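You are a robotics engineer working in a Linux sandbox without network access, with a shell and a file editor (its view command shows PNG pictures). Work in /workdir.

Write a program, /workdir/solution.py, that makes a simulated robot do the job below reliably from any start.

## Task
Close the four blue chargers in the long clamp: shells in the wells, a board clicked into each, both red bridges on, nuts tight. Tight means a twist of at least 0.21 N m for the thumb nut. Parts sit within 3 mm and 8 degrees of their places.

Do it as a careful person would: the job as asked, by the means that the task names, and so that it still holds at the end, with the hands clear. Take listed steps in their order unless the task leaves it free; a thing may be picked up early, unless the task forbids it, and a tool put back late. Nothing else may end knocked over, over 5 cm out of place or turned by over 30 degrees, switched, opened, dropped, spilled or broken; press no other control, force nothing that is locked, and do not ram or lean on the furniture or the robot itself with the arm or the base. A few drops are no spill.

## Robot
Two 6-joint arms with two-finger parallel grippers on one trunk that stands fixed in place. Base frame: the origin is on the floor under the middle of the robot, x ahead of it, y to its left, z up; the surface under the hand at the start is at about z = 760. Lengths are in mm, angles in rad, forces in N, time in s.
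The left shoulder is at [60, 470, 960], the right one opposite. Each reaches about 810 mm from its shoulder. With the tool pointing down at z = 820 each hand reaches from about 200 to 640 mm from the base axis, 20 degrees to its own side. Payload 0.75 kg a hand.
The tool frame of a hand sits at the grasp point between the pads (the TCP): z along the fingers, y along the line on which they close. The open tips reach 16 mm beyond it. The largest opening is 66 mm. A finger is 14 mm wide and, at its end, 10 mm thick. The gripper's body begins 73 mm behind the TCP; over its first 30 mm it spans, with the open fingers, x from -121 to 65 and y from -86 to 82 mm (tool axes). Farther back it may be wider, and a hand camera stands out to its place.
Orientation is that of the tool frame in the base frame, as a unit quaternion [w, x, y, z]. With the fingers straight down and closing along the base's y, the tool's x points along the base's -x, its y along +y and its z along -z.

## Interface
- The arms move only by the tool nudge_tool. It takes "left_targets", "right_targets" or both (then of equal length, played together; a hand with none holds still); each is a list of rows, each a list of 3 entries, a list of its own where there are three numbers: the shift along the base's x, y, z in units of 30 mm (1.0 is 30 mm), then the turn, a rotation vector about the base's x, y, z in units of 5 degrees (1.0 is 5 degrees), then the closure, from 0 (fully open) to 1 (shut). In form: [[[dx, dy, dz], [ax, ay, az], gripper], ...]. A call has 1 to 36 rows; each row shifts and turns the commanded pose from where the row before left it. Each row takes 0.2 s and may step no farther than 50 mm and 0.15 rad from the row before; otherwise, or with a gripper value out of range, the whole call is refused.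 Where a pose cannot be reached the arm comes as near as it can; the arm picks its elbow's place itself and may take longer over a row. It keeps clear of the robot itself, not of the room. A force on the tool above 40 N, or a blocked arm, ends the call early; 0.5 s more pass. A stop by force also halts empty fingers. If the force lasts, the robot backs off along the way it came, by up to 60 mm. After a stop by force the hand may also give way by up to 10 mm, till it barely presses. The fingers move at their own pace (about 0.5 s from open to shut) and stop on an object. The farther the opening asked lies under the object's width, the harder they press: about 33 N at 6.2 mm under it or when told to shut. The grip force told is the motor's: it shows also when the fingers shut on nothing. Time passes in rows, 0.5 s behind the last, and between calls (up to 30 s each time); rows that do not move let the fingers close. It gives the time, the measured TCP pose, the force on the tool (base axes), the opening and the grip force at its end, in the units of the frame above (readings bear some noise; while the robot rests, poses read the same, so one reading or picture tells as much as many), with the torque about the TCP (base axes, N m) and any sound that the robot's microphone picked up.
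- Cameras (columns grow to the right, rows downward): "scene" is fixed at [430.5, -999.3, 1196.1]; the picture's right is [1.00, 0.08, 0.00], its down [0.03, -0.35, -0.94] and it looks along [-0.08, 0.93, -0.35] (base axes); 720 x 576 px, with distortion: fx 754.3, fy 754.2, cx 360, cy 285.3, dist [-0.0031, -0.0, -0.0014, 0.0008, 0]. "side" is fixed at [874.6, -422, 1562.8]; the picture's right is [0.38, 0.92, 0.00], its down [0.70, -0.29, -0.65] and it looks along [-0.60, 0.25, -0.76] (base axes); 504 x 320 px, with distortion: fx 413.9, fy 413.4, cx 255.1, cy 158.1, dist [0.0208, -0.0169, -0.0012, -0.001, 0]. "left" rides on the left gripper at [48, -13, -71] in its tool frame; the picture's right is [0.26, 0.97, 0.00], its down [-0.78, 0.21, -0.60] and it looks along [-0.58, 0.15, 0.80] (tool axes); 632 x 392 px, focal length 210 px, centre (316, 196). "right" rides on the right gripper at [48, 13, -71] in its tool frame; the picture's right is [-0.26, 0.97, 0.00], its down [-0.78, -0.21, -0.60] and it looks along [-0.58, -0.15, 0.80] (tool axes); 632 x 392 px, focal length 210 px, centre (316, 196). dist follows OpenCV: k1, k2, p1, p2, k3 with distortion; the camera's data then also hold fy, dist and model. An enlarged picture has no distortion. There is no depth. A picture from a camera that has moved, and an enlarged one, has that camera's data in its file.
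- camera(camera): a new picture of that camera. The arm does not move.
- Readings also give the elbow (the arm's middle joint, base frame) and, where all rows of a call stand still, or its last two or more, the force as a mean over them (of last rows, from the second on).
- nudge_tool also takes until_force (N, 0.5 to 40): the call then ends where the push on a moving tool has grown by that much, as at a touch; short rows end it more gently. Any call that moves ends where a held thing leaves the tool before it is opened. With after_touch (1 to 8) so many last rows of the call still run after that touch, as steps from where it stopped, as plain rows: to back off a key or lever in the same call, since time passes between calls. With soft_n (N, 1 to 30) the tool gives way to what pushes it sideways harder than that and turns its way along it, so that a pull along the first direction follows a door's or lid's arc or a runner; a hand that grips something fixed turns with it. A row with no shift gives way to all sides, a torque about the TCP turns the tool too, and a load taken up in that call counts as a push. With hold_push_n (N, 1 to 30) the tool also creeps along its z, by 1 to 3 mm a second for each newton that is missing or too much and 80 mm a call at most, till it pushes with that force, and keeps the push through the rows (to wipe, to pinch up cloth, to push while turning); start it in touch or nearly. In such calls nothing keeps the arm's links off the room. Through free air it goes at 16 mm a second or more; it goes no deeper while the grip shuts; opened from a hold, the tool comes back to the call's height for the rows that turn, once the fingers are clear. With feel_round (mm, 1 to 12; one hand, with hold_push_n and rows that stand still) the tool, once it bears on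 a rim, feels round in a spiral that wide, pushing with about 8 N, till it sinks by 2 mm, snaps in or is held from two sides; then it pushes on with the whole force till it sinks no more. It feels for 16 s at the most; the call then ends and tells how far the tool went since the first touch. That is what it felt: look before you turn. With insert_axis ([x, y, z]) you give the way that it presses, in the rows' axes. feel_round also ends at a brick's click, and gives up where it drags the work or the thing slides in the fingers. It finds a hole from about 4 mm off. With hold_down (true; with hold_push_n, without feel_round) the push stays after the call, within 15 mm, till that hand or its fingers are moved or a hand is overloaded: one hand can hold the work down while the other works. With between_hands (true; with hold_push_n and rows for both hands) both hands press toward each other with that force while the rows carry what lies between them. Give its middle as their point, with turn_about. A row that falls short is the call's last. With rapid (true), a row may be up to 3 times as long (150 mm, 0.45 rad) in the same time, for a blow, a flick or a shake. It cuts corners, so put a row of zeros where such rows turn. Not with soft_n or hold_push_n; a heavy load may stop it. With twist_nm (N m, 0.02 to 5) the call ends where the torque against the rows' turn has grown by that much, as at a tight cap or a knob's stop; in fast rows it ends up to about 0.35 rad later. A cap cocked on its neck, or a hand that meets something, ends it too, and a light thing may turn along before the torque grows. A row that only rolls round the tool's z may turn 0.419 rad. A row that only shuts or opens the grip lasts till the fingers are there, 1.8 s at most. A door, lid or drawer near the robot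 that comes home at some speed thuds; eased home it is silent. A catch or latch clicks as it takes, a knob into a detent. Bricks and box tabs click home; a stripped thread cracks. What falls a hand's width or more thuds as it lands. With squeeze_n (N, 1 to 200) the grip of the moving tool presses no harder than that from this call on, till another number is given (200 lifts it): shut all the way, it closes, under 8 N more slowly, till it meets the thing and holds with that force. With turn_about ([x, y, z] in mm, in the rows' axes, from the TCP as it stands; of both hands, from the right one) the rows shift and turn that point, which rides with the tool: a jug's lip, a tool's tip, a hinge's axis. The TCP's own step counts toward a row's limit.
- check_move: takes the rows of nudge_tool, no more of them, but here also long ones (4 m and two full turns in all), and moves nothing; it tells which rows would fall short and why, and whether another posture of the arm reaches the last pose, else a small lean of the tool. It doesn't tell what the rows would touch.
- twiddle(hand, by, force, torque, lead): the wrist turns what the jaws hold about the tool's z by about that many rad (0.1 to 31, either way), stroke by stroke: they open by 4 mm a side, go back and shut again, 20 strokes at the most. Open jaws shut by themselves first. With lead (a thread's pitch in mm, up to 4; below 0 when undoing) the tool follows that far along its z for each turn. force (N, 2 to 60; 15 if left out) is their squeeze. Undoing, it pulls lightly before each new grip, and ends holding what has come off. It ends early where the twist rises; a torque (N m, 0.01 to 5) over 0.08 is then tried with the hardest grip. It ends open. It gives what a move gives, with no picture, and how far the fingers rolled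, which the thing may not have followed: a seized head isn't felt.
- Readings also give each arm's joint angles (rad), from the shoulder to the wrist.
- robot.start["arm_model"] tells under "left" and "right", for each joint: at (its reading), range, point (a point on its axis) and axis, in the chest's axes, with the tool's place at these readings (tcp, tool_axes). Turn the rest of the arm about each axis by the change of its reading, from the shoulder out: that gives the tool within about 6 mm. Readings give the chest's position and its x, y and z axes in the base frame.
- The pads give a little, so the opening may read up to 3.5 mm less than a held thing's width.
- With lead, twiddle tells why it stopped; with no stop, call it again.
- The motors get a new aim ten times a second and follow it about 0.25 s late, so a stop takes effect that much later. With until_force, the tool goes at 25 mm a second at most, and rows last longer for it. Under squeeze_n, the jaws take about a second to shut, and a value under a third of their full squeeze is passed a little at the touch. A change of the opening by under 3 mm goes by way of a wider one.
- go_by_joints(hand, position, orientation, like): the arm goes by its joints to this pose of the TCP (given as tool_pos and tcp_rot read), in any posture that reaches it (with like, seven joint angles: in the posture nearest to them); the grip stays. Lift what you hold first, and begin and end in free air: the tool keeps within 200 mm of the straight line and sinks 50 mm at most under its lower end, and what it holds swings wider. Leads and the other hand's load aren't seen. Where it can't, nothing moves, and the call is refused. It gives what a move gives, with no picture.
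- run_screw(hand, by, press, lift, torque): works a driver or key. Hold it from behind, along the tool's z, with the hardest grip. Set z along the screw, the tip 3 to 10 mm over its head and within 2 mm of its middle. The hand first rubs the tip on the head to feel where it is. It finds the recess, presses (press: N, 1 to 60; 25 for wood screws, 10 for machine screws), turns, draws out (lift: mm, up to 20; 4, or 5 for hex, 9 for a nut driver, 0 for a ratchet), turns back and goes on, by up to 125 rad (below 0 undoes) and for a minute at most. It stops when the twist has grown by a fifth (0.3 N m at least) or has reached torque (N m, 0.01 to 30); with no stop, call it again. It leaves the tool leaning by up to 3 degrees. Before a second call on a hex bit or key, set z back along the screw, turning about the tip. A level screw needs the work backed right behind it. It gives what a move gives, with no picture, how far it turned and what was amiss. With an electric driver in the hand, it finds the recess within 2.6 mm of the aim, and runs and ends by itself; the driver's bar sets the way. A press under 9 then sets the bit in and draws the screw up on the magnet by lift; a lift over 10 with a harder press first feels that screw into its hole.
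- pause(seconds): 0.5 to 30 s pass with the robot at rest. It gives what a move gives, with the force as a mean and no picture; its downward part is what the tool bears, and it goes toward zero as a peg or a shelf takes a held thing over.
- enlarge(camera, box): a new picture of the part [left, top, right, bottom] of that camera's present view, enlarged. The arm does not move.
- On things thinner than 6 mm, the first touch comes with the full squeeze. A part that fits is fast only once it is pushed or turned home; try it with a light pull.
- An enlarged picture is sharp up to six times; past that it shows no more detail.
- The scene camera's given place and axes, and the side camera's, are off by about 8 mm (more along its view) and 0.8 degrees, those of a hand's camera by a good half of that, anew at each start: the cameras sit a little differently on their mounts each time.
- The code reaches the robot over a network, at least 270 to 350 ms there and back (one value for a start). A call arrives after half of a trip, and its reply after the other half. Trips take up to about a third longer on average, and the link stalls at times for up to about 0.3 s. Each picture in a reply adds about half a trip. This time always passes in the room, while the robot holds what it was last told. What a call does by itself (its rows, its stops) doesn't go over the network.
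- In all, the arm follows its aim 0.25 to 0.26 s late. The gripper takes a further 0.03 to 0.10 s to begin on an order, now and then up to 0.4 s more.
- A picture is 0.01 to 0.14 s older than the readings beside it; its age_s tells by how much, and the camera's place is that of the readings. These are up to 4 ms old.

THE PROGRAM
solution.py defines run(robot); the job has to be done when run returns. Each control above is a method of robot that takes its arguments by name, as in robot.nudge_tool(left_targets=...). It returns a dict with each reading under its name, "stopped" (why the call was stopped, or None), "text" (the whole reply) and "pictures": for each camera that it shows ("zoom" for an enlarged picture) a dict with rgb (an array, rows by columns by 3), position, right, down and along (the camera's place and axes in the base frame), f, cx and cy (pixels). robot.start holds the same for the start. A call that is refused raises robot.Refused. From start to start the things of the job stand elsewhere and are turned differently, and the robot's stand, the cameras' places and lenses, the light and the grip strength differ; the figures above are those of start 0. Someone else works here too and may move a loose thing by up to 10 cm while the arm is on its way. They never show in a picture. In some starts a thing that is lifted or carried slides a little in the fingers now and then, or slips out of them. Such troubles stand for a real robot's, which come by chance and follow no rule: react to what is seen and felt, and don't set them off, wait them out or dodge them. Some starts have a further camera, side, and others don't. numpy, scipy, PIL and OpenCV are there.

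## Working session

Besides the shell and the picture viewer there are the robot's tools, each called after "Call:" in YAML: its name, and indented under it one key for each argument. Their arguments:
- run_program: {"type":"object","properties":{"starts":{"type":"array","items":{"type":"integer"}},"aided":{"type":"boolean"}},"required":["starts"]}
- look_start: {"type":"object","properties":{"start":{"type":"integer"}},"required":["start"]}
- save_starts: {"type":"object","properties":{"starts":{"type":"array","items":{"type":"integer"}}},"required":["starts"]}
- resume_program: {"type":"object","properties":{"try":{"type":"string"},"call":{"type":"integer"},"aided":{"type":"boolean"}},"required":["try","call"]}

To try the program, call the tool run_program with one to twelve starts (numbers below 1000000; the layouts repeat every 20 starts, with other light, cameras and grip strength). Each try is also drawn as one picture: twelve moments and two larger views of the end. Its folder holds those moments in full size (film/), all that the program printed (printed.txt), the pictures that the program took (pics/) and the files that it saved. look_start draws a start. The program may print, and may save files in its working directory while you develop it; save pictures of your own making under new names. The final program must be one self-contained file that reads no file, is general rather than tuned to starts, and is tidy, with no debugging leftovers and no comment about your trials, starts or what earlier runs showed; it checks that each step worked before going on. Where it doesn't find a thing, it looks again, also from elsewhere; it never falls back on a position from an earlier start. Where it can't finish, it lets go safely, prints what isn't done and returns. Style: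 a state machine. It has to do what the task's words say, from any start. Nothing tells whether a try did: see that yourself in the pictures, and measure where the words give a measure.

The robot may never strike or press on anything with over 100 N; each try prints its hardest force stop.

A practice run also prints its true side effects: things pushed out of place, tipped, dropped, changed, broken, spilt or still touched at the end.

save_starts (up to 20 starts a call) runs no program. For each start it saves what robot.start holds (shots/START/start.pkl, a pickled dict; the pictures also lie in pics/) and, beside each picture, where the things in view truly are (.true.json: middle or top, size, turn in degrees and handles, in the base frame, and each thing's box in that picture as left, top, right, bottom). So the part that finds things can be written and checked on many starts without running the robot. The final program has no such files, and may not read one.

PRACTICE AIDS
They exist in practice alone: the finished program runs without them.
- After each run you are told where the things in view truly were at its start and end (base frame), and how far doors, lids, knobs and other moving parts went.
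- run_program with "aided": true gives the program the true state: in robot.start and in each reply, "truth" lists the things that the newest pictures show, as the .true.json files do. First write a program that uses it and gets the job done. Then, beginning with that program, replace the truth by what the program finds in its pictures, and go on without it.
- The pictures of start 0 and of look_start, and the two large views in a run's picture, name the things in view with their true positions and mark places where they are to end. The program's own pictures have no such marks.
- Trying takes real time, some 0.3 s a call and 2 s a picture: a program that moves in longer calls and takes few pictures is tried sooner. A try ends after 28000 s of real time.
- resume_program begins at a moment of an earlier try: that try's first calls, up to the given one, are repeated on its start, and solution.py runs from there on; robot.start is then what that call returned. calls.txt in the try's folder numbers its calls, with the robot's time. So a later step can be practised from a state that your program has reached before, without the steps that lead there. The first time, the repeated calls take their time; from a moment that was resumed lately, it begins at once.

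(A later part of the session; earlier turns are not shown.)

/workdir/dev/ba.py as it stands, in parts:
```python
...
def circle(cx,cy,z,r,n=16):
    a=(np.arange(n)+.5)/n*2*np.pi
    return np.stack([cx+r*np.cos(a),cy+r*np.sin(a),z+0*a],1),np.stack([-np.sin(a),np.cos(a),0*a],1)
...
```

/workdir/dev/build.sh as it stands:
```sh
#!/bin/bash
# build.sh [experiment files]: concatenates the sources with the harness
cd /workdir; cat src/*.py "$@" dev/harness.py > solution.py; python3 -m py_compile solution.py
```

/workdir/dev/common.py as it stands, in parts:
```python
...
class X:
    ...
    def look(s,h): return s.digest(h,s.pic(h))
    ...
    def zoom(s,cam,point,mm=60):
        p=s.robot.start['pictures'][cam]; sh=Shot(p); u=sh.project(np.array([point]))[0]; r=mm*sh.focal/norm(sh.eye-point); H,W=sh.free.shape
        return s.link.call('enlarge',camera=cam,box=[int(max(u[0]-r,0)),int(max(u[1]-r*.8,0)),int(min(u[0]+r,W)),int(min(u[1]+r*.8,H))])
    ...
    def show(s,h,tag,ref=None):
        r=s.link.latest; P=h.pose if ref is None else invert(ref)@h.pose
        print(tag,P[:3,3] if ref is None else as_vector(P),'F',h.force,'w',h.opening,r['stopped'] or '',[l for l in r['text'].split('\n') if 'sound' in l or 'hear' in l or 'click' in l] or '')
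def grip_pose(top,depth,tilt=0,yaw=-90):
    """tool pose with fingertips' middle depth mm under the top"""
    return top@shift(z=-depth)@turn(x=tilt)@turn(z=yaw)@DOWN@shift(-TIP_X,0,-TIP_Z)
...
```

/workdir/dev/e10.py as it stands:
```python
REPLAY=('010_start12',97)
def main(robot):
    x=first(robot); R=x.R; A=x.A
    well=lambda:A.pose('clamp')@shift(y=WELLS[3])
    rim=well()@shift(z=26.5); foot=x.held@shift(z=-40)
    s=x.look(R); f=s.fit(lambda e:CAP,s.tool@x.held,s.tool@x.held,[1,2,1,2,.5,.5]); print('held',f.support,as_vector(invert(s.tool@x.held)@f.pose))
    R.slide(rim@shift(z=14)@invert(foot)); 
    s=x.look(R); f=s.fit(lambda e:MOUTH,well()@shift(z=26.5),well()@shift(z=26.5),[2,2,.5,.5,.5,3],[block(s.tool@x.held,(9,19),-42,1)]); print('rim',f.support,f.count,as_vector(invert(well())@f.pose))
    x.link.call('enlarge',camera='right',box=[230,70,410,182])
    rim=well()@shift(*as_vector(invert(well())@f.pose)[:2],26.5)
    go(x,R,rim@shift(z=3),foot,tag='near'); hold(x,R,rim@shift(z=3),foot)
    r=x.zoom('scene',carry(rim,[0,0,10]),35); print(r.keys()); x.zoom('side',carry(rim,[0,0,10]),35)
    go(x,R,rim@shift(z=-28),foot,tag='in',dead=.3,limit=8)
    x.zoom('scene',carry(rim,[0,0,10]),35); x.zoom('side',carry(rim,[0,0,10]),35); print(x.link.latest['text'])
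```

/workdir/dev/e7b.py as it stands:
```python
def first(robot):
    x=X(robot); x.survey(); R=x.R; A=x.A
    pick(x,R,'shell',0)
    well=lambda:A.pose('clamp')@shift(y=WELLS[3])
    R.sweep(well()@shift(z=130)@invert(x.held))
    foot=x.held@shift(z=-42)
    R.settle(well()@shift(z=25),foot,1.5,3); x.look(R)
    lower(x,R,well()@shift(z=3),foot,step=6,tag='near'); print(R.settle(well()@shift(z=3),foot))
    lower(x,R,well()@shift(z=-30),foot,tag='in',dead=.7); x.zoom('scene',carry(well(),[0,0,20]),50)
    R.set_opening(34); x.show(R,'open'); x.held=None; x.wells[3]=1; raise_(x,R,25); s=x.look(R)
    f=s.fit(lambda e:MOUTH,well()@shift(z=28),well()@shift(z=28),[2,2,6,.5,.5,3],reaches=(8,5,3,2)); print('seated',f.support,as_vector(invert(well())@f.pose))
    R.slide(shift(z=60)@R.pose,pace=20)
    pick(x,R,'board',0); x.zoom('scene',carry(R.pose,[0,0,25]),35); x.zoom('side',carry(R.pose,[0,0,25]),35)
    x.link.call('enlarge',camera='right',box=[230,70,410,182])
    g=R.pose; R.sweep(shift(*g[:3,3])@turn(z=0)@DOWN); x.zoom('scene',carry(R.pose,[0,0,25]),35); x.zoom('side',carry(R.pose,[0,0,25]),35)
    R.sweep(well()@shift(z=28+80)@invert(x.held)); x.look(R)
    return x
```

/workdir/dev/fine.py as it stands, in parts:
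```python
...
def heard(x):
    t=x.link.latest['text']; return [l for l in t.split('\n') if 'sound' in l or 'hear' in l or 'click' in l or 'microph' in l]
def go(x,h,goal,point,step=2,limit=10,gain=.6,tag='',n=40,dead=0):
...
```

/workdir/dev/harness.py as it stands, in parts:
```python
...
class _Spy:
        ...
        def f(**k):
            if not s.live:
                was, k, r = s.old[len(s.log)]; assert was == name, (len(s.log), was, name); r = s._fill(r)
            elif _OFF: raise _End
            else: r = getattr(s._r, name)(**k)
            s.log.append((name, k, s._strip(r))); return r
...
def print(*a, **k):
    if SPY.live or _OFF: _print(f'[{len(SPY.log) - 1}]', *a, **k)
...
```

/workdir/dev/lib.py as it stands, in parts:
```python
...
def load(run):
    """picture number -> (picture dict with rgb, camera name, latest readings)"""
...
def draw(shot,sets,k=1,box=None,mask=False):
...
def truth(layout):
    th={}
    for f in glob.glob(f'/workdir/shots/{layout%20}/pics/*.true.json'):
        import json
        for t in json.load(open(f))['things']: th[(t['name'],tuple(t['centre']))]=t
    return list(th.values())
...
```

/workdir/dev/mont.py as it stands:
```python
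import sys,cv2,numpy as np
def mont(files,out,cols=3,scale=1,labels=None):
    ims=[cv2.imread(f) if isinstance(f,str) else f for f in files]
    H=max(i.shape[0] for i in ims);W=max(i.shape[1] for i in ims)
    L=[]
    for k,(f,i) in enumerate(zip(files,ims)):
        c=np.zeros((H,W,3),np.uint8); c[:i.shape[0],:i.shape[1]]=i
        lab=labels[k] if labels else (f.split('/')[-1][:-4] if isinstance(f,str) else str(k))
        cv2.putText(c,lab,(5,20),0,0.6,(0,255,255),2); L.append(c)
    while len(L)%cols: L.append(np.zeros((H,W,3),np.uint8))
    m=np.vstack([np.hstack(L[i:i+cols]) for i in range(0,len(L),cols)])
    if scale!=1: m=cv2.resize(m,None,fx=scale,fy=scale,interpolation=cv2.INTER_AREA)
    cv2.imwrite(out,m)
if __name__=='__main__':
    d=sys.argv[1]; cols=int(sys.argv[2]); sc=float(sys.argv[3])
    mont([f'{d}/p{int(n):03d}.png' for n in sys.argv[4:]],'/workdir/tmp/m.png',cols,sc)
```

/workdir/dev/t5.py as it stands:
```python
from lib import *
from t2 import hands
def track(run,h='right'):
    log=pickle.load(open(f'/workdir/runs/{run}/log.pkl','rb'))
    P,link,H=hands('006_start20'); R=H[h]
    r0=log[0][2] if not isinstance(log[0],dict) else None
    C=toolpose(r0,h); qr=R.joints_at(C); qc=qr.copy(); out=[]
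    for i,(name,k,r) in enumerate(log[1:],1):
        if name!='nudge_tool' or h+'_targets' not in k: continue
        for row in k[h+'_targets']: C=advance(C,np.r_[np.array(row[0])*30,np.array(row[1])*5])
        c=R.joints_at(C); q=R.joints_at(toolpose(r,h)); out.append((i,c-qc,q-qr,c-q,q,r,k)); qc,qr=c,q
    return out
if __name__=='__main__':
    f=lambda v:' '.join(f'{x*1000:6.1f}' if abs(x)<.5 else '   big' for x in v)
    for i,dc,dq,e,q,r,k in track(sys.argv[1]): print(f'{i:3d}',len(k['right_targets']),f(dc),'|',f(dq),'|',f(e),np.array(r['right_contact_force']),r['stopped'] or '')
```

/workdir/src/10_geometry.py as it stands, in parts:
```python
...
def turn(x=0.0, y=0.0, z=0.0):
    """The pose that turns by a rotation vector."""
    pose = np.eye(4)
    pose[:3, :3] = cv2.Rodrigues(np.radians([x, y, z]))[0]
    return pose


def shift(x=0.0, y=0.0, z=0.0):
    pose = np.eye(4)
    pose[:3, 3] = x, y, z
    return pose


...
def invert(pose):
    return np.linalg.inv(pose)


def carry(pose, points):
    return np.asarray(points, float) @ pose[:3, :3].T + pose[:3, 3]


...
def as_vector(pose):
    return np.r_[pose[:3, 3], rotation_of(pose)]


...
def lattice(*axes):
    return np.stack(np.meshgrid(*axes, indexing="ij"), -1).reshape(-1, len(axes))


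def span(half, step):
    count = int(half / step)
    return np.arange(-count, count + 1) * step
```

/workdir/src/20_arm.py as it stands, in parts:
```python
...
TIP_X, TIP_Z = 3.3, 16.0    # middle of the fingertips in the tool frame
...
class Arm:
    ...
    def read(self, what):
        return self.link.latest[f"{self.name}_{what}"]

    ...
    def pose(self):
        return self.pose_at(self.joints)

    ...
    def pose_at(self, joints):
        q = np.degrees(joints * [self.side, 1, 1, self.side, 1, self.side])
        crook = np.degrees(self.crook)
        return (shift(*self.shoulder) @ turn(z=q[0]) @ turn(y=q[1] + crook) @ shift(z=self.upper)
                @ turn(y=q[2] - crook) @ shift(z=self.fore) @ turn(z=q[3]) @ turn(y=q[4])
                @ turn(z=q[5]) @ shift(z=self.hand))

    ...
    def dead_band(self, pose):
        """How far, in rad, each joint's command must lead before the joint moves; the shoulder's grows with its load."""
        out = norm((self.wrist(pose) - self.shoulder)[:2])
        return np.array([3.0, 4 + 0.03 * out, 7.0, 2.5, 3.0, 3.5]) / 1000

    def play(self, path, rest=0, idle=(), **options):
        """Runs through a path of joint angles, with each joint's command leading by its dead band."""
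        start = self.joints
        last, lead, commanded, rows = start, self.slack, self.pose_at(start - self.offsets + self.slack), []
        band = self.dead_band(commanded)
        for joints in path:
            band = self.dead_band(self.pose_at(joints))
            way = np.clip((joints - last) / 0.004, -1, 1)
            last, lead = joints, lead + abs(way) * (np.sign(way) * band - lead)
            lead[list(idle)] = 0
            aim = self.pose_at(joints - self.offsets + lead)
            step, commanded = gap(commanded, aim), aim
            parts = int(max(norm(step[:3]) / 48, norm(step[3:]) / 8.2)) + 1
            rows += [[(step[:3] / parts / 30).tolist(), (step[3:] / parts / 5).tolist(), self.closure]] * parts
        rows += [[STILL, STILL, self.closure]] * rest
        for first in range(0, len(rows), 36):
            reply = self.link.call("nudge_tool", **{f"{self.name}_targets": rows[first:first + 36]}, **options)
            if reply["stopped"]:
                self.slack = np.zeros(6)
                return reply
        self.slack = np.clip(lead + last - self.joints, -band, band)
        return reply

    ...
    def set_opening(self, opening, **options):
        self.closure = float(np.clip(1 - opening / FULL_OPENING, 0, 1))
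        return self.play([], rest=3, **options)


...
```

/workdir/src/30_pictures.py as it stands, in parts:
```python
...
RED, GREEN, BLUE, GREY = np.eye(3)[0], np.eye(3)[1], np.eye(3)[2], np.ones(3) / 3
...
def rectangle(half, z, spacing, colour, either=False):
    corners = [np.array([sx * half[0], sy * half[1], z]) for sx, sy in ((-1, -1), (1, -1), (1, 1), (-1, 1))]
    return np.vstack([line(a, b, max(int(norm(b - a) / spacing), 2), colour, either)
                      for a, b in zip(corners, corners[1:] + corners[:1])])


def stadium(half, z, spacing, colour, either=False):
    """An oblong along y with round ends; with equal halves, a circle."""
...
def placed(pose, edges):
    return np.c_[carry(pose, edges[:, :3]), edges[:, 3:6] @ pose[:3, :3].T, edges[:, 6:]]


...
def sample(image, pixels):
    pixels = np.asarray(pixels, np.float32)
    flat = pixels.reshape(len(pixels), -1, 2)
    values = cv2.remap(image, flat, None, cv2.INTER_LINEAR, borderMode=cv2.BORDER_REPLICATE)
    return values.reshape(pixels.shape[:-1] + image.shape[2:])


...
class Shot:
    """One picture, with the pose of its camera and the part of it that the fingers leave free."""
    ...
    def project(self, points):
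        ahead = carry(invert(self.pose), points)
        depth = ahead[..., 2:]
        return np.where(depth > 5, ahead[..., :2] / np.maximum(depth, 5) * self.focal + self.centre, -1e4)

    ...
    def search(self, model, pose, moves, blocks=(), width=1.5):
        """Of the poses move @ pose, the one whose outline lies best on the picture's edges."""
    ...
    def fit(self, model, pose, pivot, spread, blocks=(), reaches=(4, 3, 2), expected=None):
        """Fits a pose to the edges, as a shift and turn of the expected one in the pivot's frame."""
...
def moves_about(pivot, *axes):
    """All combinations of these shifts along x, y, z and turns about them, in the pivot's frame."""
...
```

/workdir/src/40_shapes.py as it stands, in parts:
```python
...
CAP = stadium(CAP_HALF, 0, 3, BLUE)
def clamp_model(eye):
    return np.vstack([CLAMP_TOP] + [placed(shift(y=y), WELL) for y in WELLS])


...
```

```bash
cd /workdir; python3 - <<'EOF'
s=open('src/20_arm.py').read()
old=s[s.index("        for joints in path:\n            band"):s.index("            lead[list(idle)] = 0")]
new='''        for joints in path:
            band = self.dead_band(self.pose_at(joints))
            way = np.clip((joints - last) / 0.003, -1, 1)
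            lacking = np.maximum(0.8 * band - np.sign(way) * lead, 0) * (np.sign(way) * lead < 0.5 * band)
            last, lead = joints, lead + way * lacking
'''
s=s.replace(old,new)
open('src/20_arm.py','w').write(s)
EOF
sed 's/^def main/def second/; s/^REPLAY.*//; $s/$/\n    return x,rim/' dev/e10.py > dev/e10b.py
cat > dev/e11.py <<'EOF'
REPLAY=('013_start12',127)
def main(robot):
    x,rim=second(robot); R=x.R; A=x.A; tip=shift(TIP_X,0,TIP_Z)
    R.set_opening(30); x.show(R,'open'); print(heard(x)); x.held=None
    g=grip_pose(rim,0)@tip
    go(x,R,shift(z=25)@g,tip,step=5,tag='up'); x.zoom('scene',carry(rim,[0,0,5]),35)
    s=x.look(R); f=s.fit(lambda e:CAP,rim@shift(z=4),rim@shift(z=4),[1,1,4,2,2,2],reaches=(6,4,2)); print('cap',f.support,as_vector(invert(rim)@f.pose))
    R.set_opening(0); x.show(R,'shut')
    go(x,R,shift(y=9,z=-12)@g,tip,step=2,limit=33,tag='press')
    x.zoom('scene',carry(rim,[0,0,5]),35)
    go(x,R,shift(z=25)@g,tip,step=5,tag='up'); x.zoom('scene',carry(rim,[0,0,5]),35); R.set_opening(34)
    s=x.look(R); f=s.fit(lambda e:CAP,rim@shift(z=2),rim@shift(z=2),[1,1,4,2,2,2],reaches=(6,4,2)); print('cap',f.support,as_vector(invert(rim)@f.pose))
EOF
dev/build.sh dev/common.py dev/fine.py dev/e7b.py dev/e10b.py dev/e11.py
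```

```text
(no output)
```

Call:
resume_program:
  try: "013_start12"
  call: 127

```text
start 12: the program ran to its end; ended at 235 s after 66 calls; force stops 0; side effects: none; picture: runs/014_start12/film.png
truly, at the start (base frame, mm): blue shell middle [472.0, 80.0, 793.0], turned -90.0 degrees; blue shell middle [472.0, 20.0, 793.0], turned -90.0 degrees; blue shell middle [472.0, -40.0, 793.0], turned -90.0 degrees; blue shell middle [472.0, -100.0, 793.0], turned -90.0 degrees; red bridge middle [331.0, -9.0, 767.0], turned 129.0 degrees; red bridge middle [340.0, -194.0, 767.0], turned 157.0 degrees; tested board middle [418.0, 80.0, 791.0], turned -90.0 degrees; tested board middle [418.0, 20.0, 791.0], turned -90.0 degrees; tested board middle [418.0, -40.0, 791.0], turned -90.0 degrees; tested board middle [418.0, -100.0, 791.0], turned -90.0 degrees; thumb nut middle [302.0, -388.0, 768.0], turned 41.0 degrees; thumb nut middle [364.0, -403.0, 768.0], turned -41.0 degrees; grey kit tray middle [445.0, -10.0, 774.0], turned -90.0 degrees; fitted charger board middle [617.0, -114.0, 770.0], turned -105.0 degrees; fitted charger board middle [641.0, -216.0, 770.0], turned -50.0 degrees; charger middle [628.0, -117.0, 770.0], turned -105.0 degrees
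truly, at the end (base frame, mm): blue shell middle [472.0, 81.0, 793.0], turned -89.0 degrees; blue shell middle [472.0, 21.0, 793.0], turned -89.0 degrees; blue shell middle [473.0, -39.0, 793.0], turned -89.0 degrees; blue shell middle [461.0, -231.0, 792.0], turned -90.0 degrees; red bridge middle [331.0, -9.0, 767.0], turned 129.0 degrees; red bridge middle [340.0, -194.0, 767.0], turned 157.0 degrees; tested board middle [418.0, 80.0, 791.0], turned -89.0 degrees; tested board middle [418.0, 20.0, 791.0], turned -89.0 degrees; tested board middle [419.0, -40.0, 791.0], turned -89.0 degrees; tested board middle [461.0, -231.0, 804.0], turned -91.0 degrees; thumb nut middle [302.0, -388.0, 768.0], turned 41.0 degrees; thumb nut middle [364.0, -403.0, 768.0], turned -41.0 degrees; fitted charger board middle [641.0, -216.0, 770.0], turned -50.0 degrees; charger middle [650.0, -208.0, 770.0], turned -50.0 degrees; fitted charger board middle [617.0, -114.0, 770.0], turned -105.0 degrees; charger middle [628.0, -117.0, 770.0], turned -105.0 degrees
ol's z of: [0.873, -5.061]
chest position: [0.2, -0.1, 960.1]
chest axes: [[1.0, 0.0, 0.0], [0.0, 1.0, 0.0], [0.0, 0.0, 1.0]]
[128] open [ 456.66 -232.13  843.33] F [ 3.54  2.18 -2.47] w 29.7  
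[128] []
[133] up (-1.2 0.6 z-13.8 t1.3 F7,5,-0.6) (-0.5 0.2 z-11.0 t1.5 F6,3,-2.4) (-1.3 -0.5 z-7.7 t1.4 F2,2,-2.8) (-0.8 -1.6 z-3.0 t1.6 F3,2,-3.2) (-0.2 -1.3 z0.1 t2.0 F2,1,-2.3)
[135] p030.png cl 0.82/168 m0 [-0.05 -0.03  0.09 -0.04  0.05  0.  ]
[135] cap 1.0 [-0.33  0.9   5.96 -0.91  0.12 -1.07]
[136] shut [ 458.46 -232.71  864.02] F [ 2.52  1.11 -2.68] w 0.0  
[176] press (0.5 -4.1 z38.3 t3.1 F1,1,1.5) (-0.2 -1.0 z38.2 t3.1 F-1,-1,1.2) (-0.0 0.9 z37.6 t3.5 F-1,-1,1.6) (-0.1 -0.2 z33.9 t3.0 F-4,-2,1.1) (-0.3 -0.2 z31.8 t2.8 F-2,-2,1.4) (-0.5 -0.2 z30.2 t2.8 F-3,-2,1.5) (2.5 1.8 z29.4 t3.8 F2,1,1.7) (1.6 0.9 z26.8 t3.4 F1,-0,2.1) (-0.4 0.6 z24.8 t2.9 F0,1,1.9) (-1.4 -0.4 z21.2 t2.5 F1,1,3.7) (-0.9 -0.8 z19.6 t2.5 F1,1,2.2) (-0.8 -0.6 z18.8 t2.5 F1,0,2.9) (-0.7 -0.6 z16.8 t2.5 F2,1,3.7) (0.2 -0.2 z15.0 t2.7 F1,1,4.8) (0.1 -0.0 z13.9 t2.7 F-2,-2,7.9['heard: snap']) (0.2 -0.0 z13.7 t2.8 F-0,-1,10.1) (0.8 0.2 z13.7 t2.9 F-4,-2,16.3) (0.8 0.1 z13.6 t2.9 F-3,-2,15.8) (0.7 0.0 z13.6 t2.9 F-5,-3,17.9) (0.9 0.2 z13.5 t2.9 F-4,-3,19.7) (1.0 0.2 z13.5 t3.0 F-7,-5,20.6) (1.0 0.3 z13.4 t3.0 F-7,-4,22.5) (1.0 0.3 z13.4 t3.0 F-10,-6,22.9) (1.0 0.3 z13.3 t3.0 F-7,-4,26.0) (1.0 0.4 z13.3 t2.9 F-8,-6,27.7) (0.9 0.3 z13.3 t2.9 F-12,-7,26.2) (1.0 0.3 z13.2 t2.7 F-12,-8,27.5) (1.0 0.3 z13.2 t2.7 F-11,-7,28.4) (1.3 0.4 z13.1 t2.7 F-12,-8,31.7) (1.4 0.4 z13.1 t2.6 F-14,-10,32.6) (1.5 0.5 z13.1 t2.6 F-15,-11,33.6) (1.6 0.6 z13.0 t2.5 F-14,-10,35.1) (2.1 0.8 z14.9 t2.6 F2,1,7.7) (1.4 0.5 z14.6 t2.4 F-5,-2,4.1) (0.9 0.0 z14.5 t2.1 F-5,-4,2.3) (0.8 0.5 z14.4 t2.1 F-5,-4,2.4) (0.6 0.9 z14.0 t2.1 F-6,-5,6.2) (0.6 0.9 z13.9 t2.1 F-6,-4,9.5) (0.5 0.7 z13.8 t2.1 F-6,-4,10.5) (0.7 0.4 z13.7 t2.0 F-6,-3,14.0)
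[190] up (-0.0 5.3 z-23.3 t1.2 F4,4,0.6) (-0.8 0.0 z-22.9 t0.5 F5,4,-3.5) (-1.6 -1.6 z-18.6 t0.5 F4,2,-3.7) (-1.3 -2.9 z-15.6 t0.4 F1,1,-3.3) (-0.1 -1.3 z-10.2 t0.9 F2,0,-2.7) (-0.3 -1.2 z-5.8 t1.0 F-0,-0,-4.9) (1.0 -0.3 z1.2 t1.8 F1,1,-3.3) (1.0 0.2 z1.4 t1.8 F-2,-1,-0.8) (0.2 0.8 z1.7 t1.7 F-6,-2,0.0) (0.9 0.3 z2.1 t1.8 F-3,-2,1.0) (0.7 0.2 z2.1 t1.8 F-6,-4,-0.3) (0.9 0.3 z2.1 t1.8 F-2,-1,1.5) (0.8 0.4 z-0.5 t1.5 F-6,-3,1.5)
[193] p033.png cl 0.82/177 m0 [-0.12 -0.15 -0.35 -0.03  0.07  0.01]
[193] cap 0.8666666666666667 [ 0.53 -1.7   5.53  0.17  0.17 -1.42]
real time 84 calls 193 pics 33
```

```bash
cd /workdir; python3 dev/mont.py runs/014_start12 3 .7 25 27 29 31 32 33; python3 - <<'EOF'
import pickle
log=pickle.load(open('runs/014_start12/log.pkl','rb'))
for i in (151,168,169): print(i,log[i][1],log[i][2]['stopped'],[l for l in log[i][2]['text'].split('\n') if not l.startswith(('left','chest','right_j','right_e'))],[k for k in log[i][2] if not k.startswith(('left','right'))])
EOF
```

```text
151 {'right_targets': [[[-0.0023585382244694602, 0.0028945217349729546, -0.07628724111003748], [0.0027512514456769317, 0.012112692157776045, -0.006553575469753199], 1.0]]} None ['t: 189.7', 'right_tool_pos: [459.4, -220.6, 840.9]', 'right_tcp_rot: [-0.004, 0.707, 0.707, 0.028]', 'right_contact_force: [-1.6, -2.0, 7.9]', 'right_ft_torque: [-0.09, 0.23, 0.01]', 'right_width: 0.0', 'right_finger_force: 19.5', "right joints allow a turn about the tool's z of: [0.873, -5.061]", 'heard: snap'] ['stopped', 'text', 't', 'chest position', 'chest axes', 'heard', 'pictures']
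168 {'right_targets': [[[-0.02610763904181302, -0.011101787277808247, -0.059935844120279094], [-0.025886476241602157, 0.06770153733281131, 0.013231556885735105], 1.0]]} None ['t: 208.0', 'right_tool_pos: [460.9, -219.9, 840.0]', 'right_tcp_rot: [-0.005, 0.708, 0.705, 0.026]', 'right_contact_force: [-14.3, -10.5, 35.1]', 'right_ft_torque: [-0.19, 0.19, 0.0]', 'right_width: 0.0', 'right_finger_force: 19.7', "right joints allow a turn about the tool's z of: [0.873, -5.061]"] ['stopped', 'text', 't', 'chest position', 'chest axes', 'pictures']
169 {'right_targets': [[[-0.009012089282128955, 0.0017366250398822558, -0.0394753936662975], [-0.02577081633759735, 0.04878113824571857, 0.025520298936444898], 1.0]]} None ['t: 209.6', 'right_tool_pos: [461.4, -219.7, 841.9]', 'right_tcp_rot: [-0.005, 0.709, 0.705, 0.027]', 'right_contact_force: [1.8, 1.2, 7.7]', 'right_ft_torque: [-0.2, 0.17, 0.03]', 'right_width: 0.6', 'right_finger_force: 1.8', "right joints allow a turn about the tool's z of: [0.873, -5.061]"] ['stopped', 'text', 't', 'chest position', 'chest axes', 'pictures']
```

View /workdir/tmp/m.png

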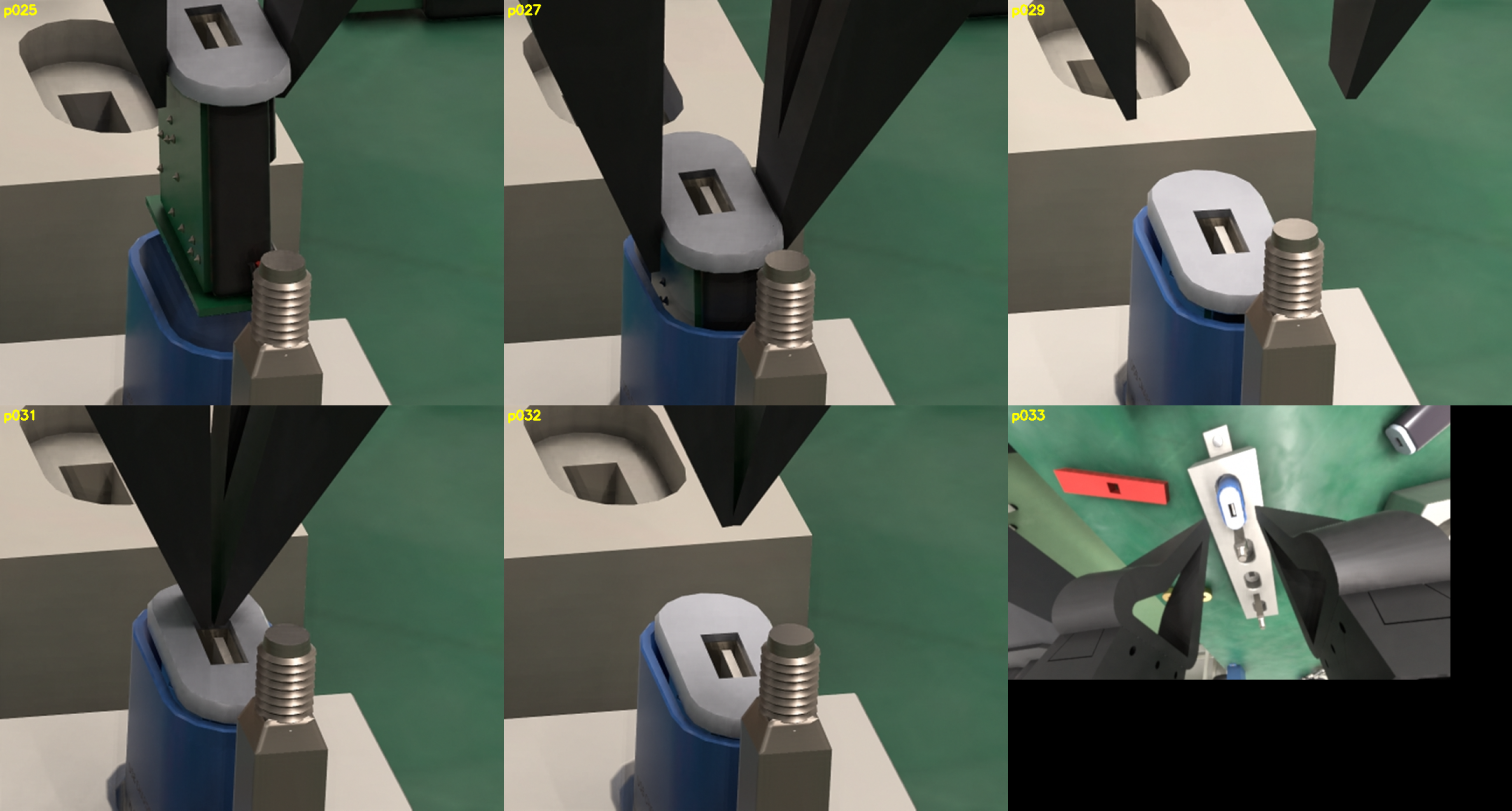

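```bash
cd /workdir; python3 - <<'EOF'
import sys; sys.path.insert(0,'dev')
from lib import *
for t in truth(12): print(t['name'],t['centre'],t['size'],t.get('yaw'),t.get('tilt'),t.get('foot_top_z'))
EOF
python3 dev/mont.py runs/010_start12 1 1 12; cp tmp/m.png tmp/a.png; python3 dev/mont.py runs/014_start12 2 1 26 28; python3 - <<'EOF'
import cv2,numpy as np
a=cv2.imread('/workdir/tmp/a.png');b=cv2.imread('/workdir/tmp/m.png')
b=np.vstack([b[:,:504],b[:,504:]])[:576]; cv2.imwrite('/workdir/tmp/m.png',np.hstack([a,b]))
EOF
```

```text
blue shell [472.0, 80.0, 793.0] [37.0, 20.0, 57.0] -90.0 0 [765.0, 822.0]
blue shell [472.0, 20.0, 793.0] [37.0, 20.0, 57.0] -90.0 0 [765.0, 822.0]
blue shell [472.0, -40.0, 793.0] [37.0, 20.0, 57.0] -90.0 0 [765.0, 822.0]
blue shell [472.0, -100.0, 793.0] [37.0, 20.0, 57.0] -90.0 0 [765.0, 822.0]
red bridge [331.0, -9.0, 767.0] [108.0, 22.0, 15.0] 129.0 0 [760.0, 775.0]
red bridge [340.0, -194.0, 767.0] [108.0, 22.0, 15.0] 157.0 0 [760.0, 775.0]
tested board [418.0, 80.0, 791.0] [38.0, 16.0, 40.0] -90.0 0 [771.0, 811.0]
tested board [418.0, 20.0, 791.0] [38.0, 16.0, 40.0] -90.0 0 [771.0, 811.0]
tested board [418.0, -40.0, 791.0] [38.0, 16.0, 40.0] -90.0 0 [771.0, 811.0]
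tested board [418.0, -100.0, 791.0] [38.0, 16.0, 40.0] -90.0 0 [771.0, 811.0]
thumb nut [302.0, -388.0, 768.0] [28.0, 28.0, 16.0] 41.0 0 [760.0, 776.0]
thumb nut [364.0, -403.0, 768.0] [28.0, 28.0, 16.0] -41.0 0 [760.0, 776.0]
grey kit tray [445.0, -10.0, 774.0] [250.0, 105.0, 29.0] -90.0 0 [760.0, 789.0]
fitted charger board [617.0, -114.0, 770.0] [38.0, 16.0, 40.0] -105.0 90 [762.0, 778.0]
fitted charger board [641.0, -216.0, 770.0] [38.0, 16.0, 40.0] -50.0 90 [762.0, 778.0]
charger [628.0, -117.0, 770.0] [37.0, 20.0, 57.0] -105.0 90 [760.0, 780.0]Traceback (most recent call last):
  File "<stdin>", line 3, in <module>
    return _nx.concatenate(arrs, 1, dtype=dtype, casting=casting)
           ~~~~~~~~~~~~~~~^^^^^^^^^^^^^^^^^^^^^^^^^^^^^^^^^^^^^^^
ValueError: all the input array dimensions except for the concatenation axis must match exactly, but along dimension 0, the array at index 0 has size 579 and the array at index 1 has size 576
```

View /workdir/tmp/m.png

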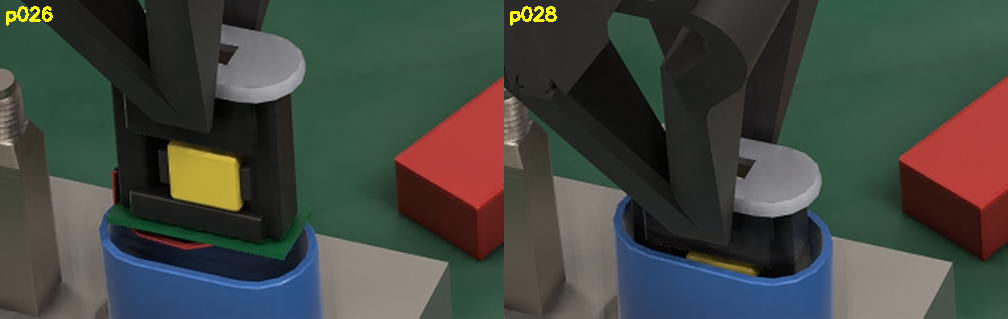

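```bash
cd /workdir; cat > dev/t7.py <<'EOF'
from lib import *
P=load('014_start12')
s=Shot(P[32][0]); true=shift(461,-231,824)
p=s.search(lambda e:CAP,true,moves_about(true,span(25,1),[0],span(25,1),[0],[0],[0]),width=4)
f=s.fit(lambda e:CAP,p,p,[5,.01,5,.01,.01,.01],reaches=(12,8,5,3)); print(f.support,f.pose[:3,3]); s.pose=true@invert(f.pose)@s.pose
post=shift(460,-265,795.5)
e=[placed(true,CAP),placed(post,np.vstack([stadium((4,4),z,1,RED) for z in(36,41,46,51,56)])),placed(post,np.vstack([rectangle((4.5,4.5),z,1,RED) for z in(26,31,36)])),placed(shift(460,-330,795.5),clamp_model(0))]
a=draw(s,e)
s=Shot(P[12][0]); cv2.imwrite('/workdir/tmp/m.png',np.hstack([a[:570],draw(s,[])[:570]]))
EOF
python3 dev/t7.py
```

```text
0.45821831597222223 [ 453.68 -231.    822.34]
```

View /workdir/tmp/m.png

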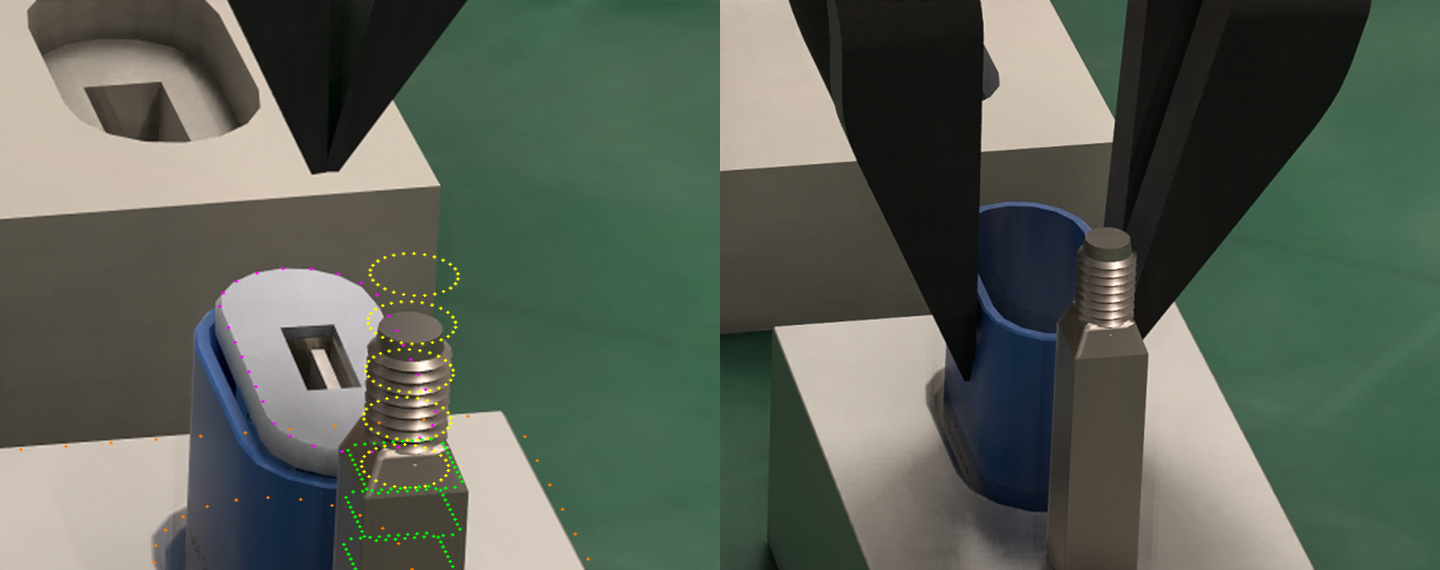

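```bash
cd /workdir; cat > dev/t8.py <<'EOF'
from t5 import *
T=track(sys.argv[1]); a,b=int(sys.argv[2]),int(sys.argv[3]); last=None
f=lambda v:' '.join(f'{x*1000:5.0f}' if abs(x)<.5 else '  big' for x in v)
E=np.array([t[3]+t[4]-np.delete(t[5]['right_joint angles'],2) for t in T if a<=t[0]<=b]); off=(np.percentile(E,10,axis=0)+np.percentile(E,90,axis=0))/2; off[1:3]=0
for i,dc,dq,e,q,r,k in T:
    raw=np.delete(r['right_joint angles'],2)
    if a<=i<=b: print(f'{i:3d}',len(k['right_targets']),f(dc),'|',f(raw-last),'|',f(e+q-raw-off),'|',f(q-raw),r['t'])
    last=raw
EOF
python3 dev/t8.py 012_start12 156 196
```

```text
156 3    -5    97   117     2  -190   -13 |     0    60   103    -2  -175    -7 |    -4    15     9    -0   -11    -6 |     1    -2     1    -1     1     0 196.6
157 1    -1    -0    -5     0    -5     5 |     0     1     1    -2   -12    -2 |    -5    14     3     2    -4     1 |    -1    -1     1     1     2     1 197.7
158 1    -0    -0     1    -0    -0     3 |    -2     0     2     2    -5     0 |    -3    14     2    -0     1     4 |    -1    -0     1    -2     2    -1 198.8
159 1     2    -0     2    -0     1     4 |    -2     0     2     0     0     5 |     1    14     3    -1     2     3 |     1    -0     0    -2     0     3 199.8
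160 1     2    11     1     0    -8    -7 |     2     7     0     0    -2    -1 |     1    18     4    -0    -5    -3 |    -1    -1     1    -1     0    -0 200.9
161 1     1     8     0     0    -5    -2 |     0     7     2     0    -9    -2 |     2    19     2    -0    -0    -3 |    -1    -2     3    -3    -1     3 201.9
162 1     1     8     3     0    -9    -2 |     0     9     1     0    -5    -2 |     3    19     5    -0    -5    -3 |    -1    -1     2    -1    -1     0 203.0
163 1     1    10     0     0    -6     4 |     2    10     2     0    -5     2 |     2    19     3    -0    -5    -0 |     1    -2     1    -3    -0     3 204.1
164 1    -1    10     1     0    -6     2 |     0     9     0     0    -5     0 |     1    19     4    -0    -6     1 |    -0    -1     1    -2     0     1 205.1
165 1    -1    10     0     0    -6     1 |     0     9     5     0   -14     0 |     1    20    -1    -0     1     2 |    -1    -1     1    -2     1     1 206.2
166 1    -0     9     4     0   -12     1 |     0    10     4     0   -11     0 |     0    19    -1     0     0     3 |    -0    -1     1    -1     1    -1 207.2
167 1    -1    10     4     0   -12     2 |     0     9     0    -2    -5     9 |    -0    20     3     2    -7    -4 |     0    -1     1    -0     1     1 208.4
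168 1    -1     9    -1     0    -7    -8 |     0     0     0     0    -4     0 |    -1    29     3     2   -10   -12 |     0    -0     1    -1     2     0 209.5
169 5    -3  -181  -124     1   257    -4 |    -6  -133  -110     4   240   -18 |     2   -19   -11    -0     7     2 |     2    -0     1    -1    -0     3 211.3
170 3     4    97   105    -0  -177     3 |     2    62    91     1  -166     0 |     4    17     3    -2    -4     5 |     0    -1     1     0     1     2 212.8
171 1     0     0    -5     0    -3     3 |     2     3     1     0    -4     2 |     2    14    -3    -2    -3     6 |    -0    -1     1    -1     2     3 213.9
172 1    -1    -0     1     0    -3     2 |     0     0     0     0   -10     3 |     1    14    -2    -2     4     6 |     1    -0     2    -2     0     4 215.0
173 1    -1    -0     1    -0     2    -2 |     0     2     0    -1     0     9 |     0    12    -2    -1     6    -5 |     0    -2     2    -1    -0     1 216.1
174 1    -1     8     1     0     0    -8 |     0     2     0     0     0    -5 |    -1    18    -1    -1     7    -8 |     0    -1     2    -1     1     3 217.2
175 1    -0     4    -0     0    -3    -3 |     0     7     2     0     0    -2 |    -1    15    -3    -1     3    -9 |     1    -2    -0    -1     2     1 218.2
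176 1    -1     6    -0     0    -4     1 |     0     7     0     0    -4    -3 |    -2    14    -3    -1     3    -5 |     0    -1     0    -1     1     2 219.3
177 1    -1     7     0    -0    -4     4 |     0     6     0     0    -1     0 |    -3    15    -3    -1     0    -1 |     0    -2     2    -1    -1     2 220.4
178 1    -0     5     2     0    -5     2 |     0     4     0     0    -2     0 |    -3    17    -1    -1    -3     1 |     1    -0     2    -2     0     3 221.4
179 1    -1     6    -1     0    -6     2 |     0     9     0    -2    -4     7 |    -4    13    -1     1    -5    -4 |     1    -2     3     1    -2     1 222.5
180 1    -1     7     1     0    -6    -7 |    -2     7     0     3   -10    -7 |    -2    14    -0    -1    -1    -4 |    -0    -2     3     0    -1     1 223.8
181 1     1     7    -1    -0    -3     0 |     0     5     2    -1    -7     0 |    -2    16    -3    -0     4    -4 |     1    -2     2    -1    -1     3 225.0
182 1     1     4     1    -0    -0     1 |     0     3     0     0     0     0 |    -1    17    -1    -0     3    -3 |    -0     0     1     0     0     1 226.1
183 4     3  -159  -117    -5   222     9 |     0  -127   -94    -2   206     0 |     2   -15   -24    -3    20     6 |    -1    -0     1    -1     2    -0 227.7
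184 3     3   105   104     2  -176     2 |     5    72    82     0  -157     7 |    -0    18    -2    -1     0     1 |     0    -3     2    -2     1     2 229.2
185 1    -2     0    -7     0    -1    -2 |     0     5     1    -2    -2     0 |    -2    14   -10     2     1    -1 |     0    -1     1    -2     2     3 230.3
186 1    -1     0    -0     0    -2    -1 |    -1     0     0     0    -5     0 |    -2    14   -10     2     4    -2 |     0    -1     1     0     0     1 231.4
187 1    -1    -0     1    -0     1    -1 |    -2     2    -1     0     0    -2 |    -1    12    -8     2     5    -1 |     1    -3     1     0     1     0 232.4
188 1     0    11    -1    -0    -1     3 |     0     8     0     0     1    -2 |    -1    15    -9     2     3     4 |    -0    -1     2     1    -1     1 233.5
189 1     1    10     1     0    -8     2 |     0     9     0     0    -3     0 |     1    16    -9     2    -1     6 |     1    -2    -0    -2    -0     3 234.5
190 1     2     8    -2    -0    -2     3 |     0     9     0     0    -2     9 |     2    15   -11     2    -1    -0 |     0    -2     1    -2    -1     1 235.6
191 1     1     9     1     0    -4    -7 |     0     3    -2     2    -3    -9 |     4    21    -8    -0    -3     2 |     1    -1     3    -1    -3     2 236.6
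192 1    -1     4     1    -0    -3     2 |     0     5     0     2    -7     0 |     3    20    -8    -2     1     4 |    -0    -1     3    -1    -2    -1 237.7
193 1    -0     5    -1    -0    -0     3 |     0    13     0     0    -2     0 |     3    12    -8    -2     3     6 |     1    -1     1    -2     1    -0 238.7
194 1    -1    12    -2    -0    -5     2 |     0    10    -2    -2     0     9 |     2    14    -8    -0    -1    -0 |     1    -0     2    -1     0     3 239.8
195 1    -0    11    -1     0    -4    -9 |     0     9     0    -2    -2    -2 |     2    16    -9     2    -4    -7 |     1    -2     2    -0    -1    -0 241.0
196 1     0     8    -0     0    -5    -3 |     0     5    -2     0   -12    -5 |     2    19    -8     2     3    -5 |     1    -1     3    -0    -1    -1 242.1
```

```bash
cd /workdir; cat > dev/map.py <<'EOF'
from lib import *
ims=[]
for L in range(20):
    k=.33; im=np.full((190,380,3),255,np.uint8); px=lambda p:(int((560-p[1])*k),int((740-p[0])*k))
    for y,c in((470,(255,170,170)),(-470,(170,170,255))): cv2.circle(im,px((60,y)),int(600*k),c,1)
    seen=set()
    for t in truth(L):
        n=t['name']; seen.add(n); col=(0,0,255) if 'bridge' in n else (0,160,200) if 'nut' in n else (255,0,0) if 'shell' in n else (0,160,0) if 'tested' in n else (90,90,90)
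        P=shift(*t['centre'])@turn(z=t.get('yaw') or 0); a,b=np.array(t['size'][:2])/2
        if t.get('tilt'): a,b=t['size'][2]/2,t['size'][0]/2
        cv2.polylines(im,[np.array([px(p) for p in carry(P,[[a,b,0],[-a,b,0],[-a,-b,0],[a,-b,0]])])],True,col,1)
    cv2.putText(im,str(L),(3,15),0,.5,(0,0,0)); cv2.rectangle(im,(0,0),(379,189),(0,0,0)); ims.append(im)
    if L in(0,1): print(seen)
mont(ims,'/workdir/tmp/m.png',4,1,['']*20)
EOF
cd dev; python3 map.py; cat t2.py; ls ../shots/0 ../shots/0/pics; python3 -c "
import json;d=json.load(open('../shots/0/pics/000_scene.true.json'));print(d.keys());print([t['name'] for t in d['things']])"
```

```text
from lib import *
import time
class FakeRobot: pass
def hands(run):
    log=pickle.load(open(f'/workdir/runs/{run}/log.pkl','rb')); P=load(run)
    r=FakeRobot(); r.start=dict(log[0][2]); r.start['pictures']={c:p for k,(p,c,_) in P.items() if k<=len(log[0][2]['pictures'])}
    link=Link(r); return P,link,{h:Hand(link,h) for h in('left','right')}
if __name__=='__main__':
  ims=[]; data={}
  for st in range(20,30):
    P,link,H=hands(f'006_start{st}'); n0=len(link.robot.start['pictures']); data[st]=[]
    for h in H:
        f=H[h].calibrate([p for k,(p,c,r) in P.items() if c==h][:4]); print(st,h,round(f.support,2),as_vector(invert(H[h].told_mount)@H[h].mount))
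    for k,(p,h,r) in P.items():
        if h not in H: continue
        link.latest=r; s=H[h].develop(p); sets=[]; t0=time.time()
        for name,model,half,height in(('clamp',clamp_model,CLAMP_HALF,CLAMP_HEIGHT),('tray',tray_model,TRAY_HALF,TRAY_HEIGHT)):
            rgb,seen=plan_view(s,height); ev=paleness(rgb)
            if name=='tray': ev=np.maximum(ev,blueness(rgb))
            best=None
            for sc,pose in matches(ev*seen,half,height,np.arange(-30,31,5),3):
                if sc<.3: continue
                pose=s.search(model,pose,moves_about(pose,span(8,2),span(24,2),span(20,10),[0],[0],span(4,1.5)),width=2.5)
                f=s.fit(model,pose,pose,[20,20,15,3,3,5],reaches=(10,7,5,3,2))
                if best is None or f.support*f.count>best[1].support*best[1].count: best=(sc,f)
            if best and best[1].support>.6:
                sc,f=best; print('   ',k-n0,h,name,round(sc,2),round(f.support,2),f.count,as_vector(f.pose)); sets.append(placed(f.pose,model(None)))
                data[st].append((k-n0,h,name,f,s.pose,s.tool,H[h].joints_at(s.tool)))
        if st in(21,): ims.append(draw(s,sets,mask=True))
  mont(ims,'/workdir/tmp/m.png',3); pickle.dump(data,open('/workdir/tmp/fits.pkl','wb'))
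../shots/0:
pics
start.pkl

../shots/0/pics:
000_left.json
000_left.png
000_left.true.json
000_right.json
000_right.png
000_right.true.json
000_scene.json
000_scene.png
000_scene.true.json
000_side.json
000_side.png
000_side.true.json
dict_keys(['time_s', 'things'])
['blue shell', 'blue shell', 'blue shell', 'blue shell', 'red bridge', 'red bridge', 'tested board', 'tested board', 'tested board', 'tested board', 'thumb nut', 'thumb nut', 'grey kit tray', 'test button', 'tester power button', 'usb test plug']Traceback (most recent call last):
  File "/workdir/dev/map.py", line 9, in <module>
    P=shift(*t['centre'])@turn(z=t.get('yaw') or 0); a,b=np.array(t['size'][:2])/2
                                                                  ~^^^^^^^^
KeyError: 'size'
```

View /workdir/tmp/m.png

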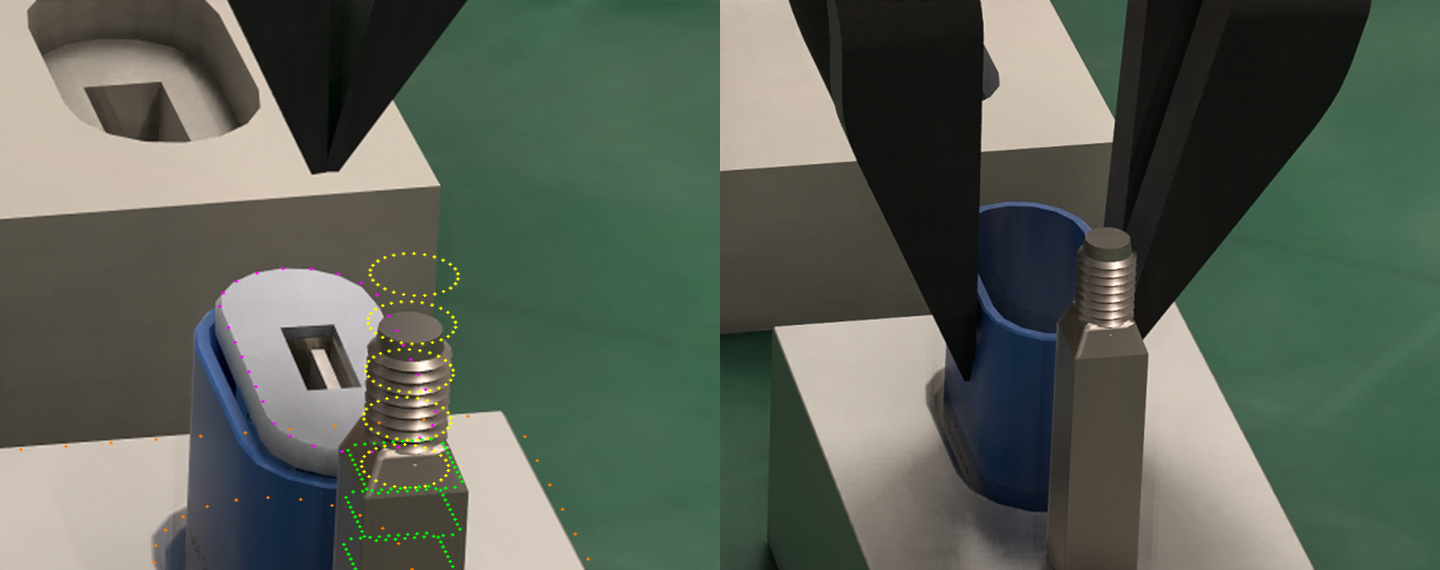

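```bash
cd /workdir/dev; cat > map.py <<'EOF'
from lib import *
ims=[]
for L in range(20):
    st=pickle.load(open(f'/workdir/shots/{L}/start.pkl','rb')); cam='side' if 'side' in st['pictures'] else 'scene'
    k=.36; px=lambda p:(int((500-p[1])*k),int((760-p[0])*k)); sh=Shot(st['pictures'][cam])
    g=lattice(760-np.arange(220)/k,500-np.arange(400)/k,[775]).reshape(220,400,3)
    im=np.ascontiguousarray(sample(sh.rgb,sh.project(g)).astype(np.uint8)[:,:,::-1])
    for y,c in((470,(255,170,170)),(-470,(170,170,255))): cv2.circle(im,px((60,y)),int(600*k),c,1)
    for t in truth(L):
        n=t['name']; col=(0,0,255) if 'bridge' in n else (0,255,255) if 'nut' in n else (255,0,0) if 'shell' in n else (0,255,0) if 'tested' in n else (255,0,255)
        P=shift(*t['centre'])@turn(z=t.get('yaw') or 0); a,b=np.array(t.get('size',[10,10])[:2])/2
        if t.get('tilt') and 'size' in t: a,b=t['size'][2]/2,t['size'][0]/2
        cv2.polylines(im,[np.array([px(p) for p in carry(P,[[a,b,0],[-a,b,0],[-a,-b,0],[a,-b,0]])])],True,col,1)
    ims.append(im)
mont(ims,'/workdir/tmp/m.png',4,1)
EOF
python3 map.py
```

```text
(no output)
```

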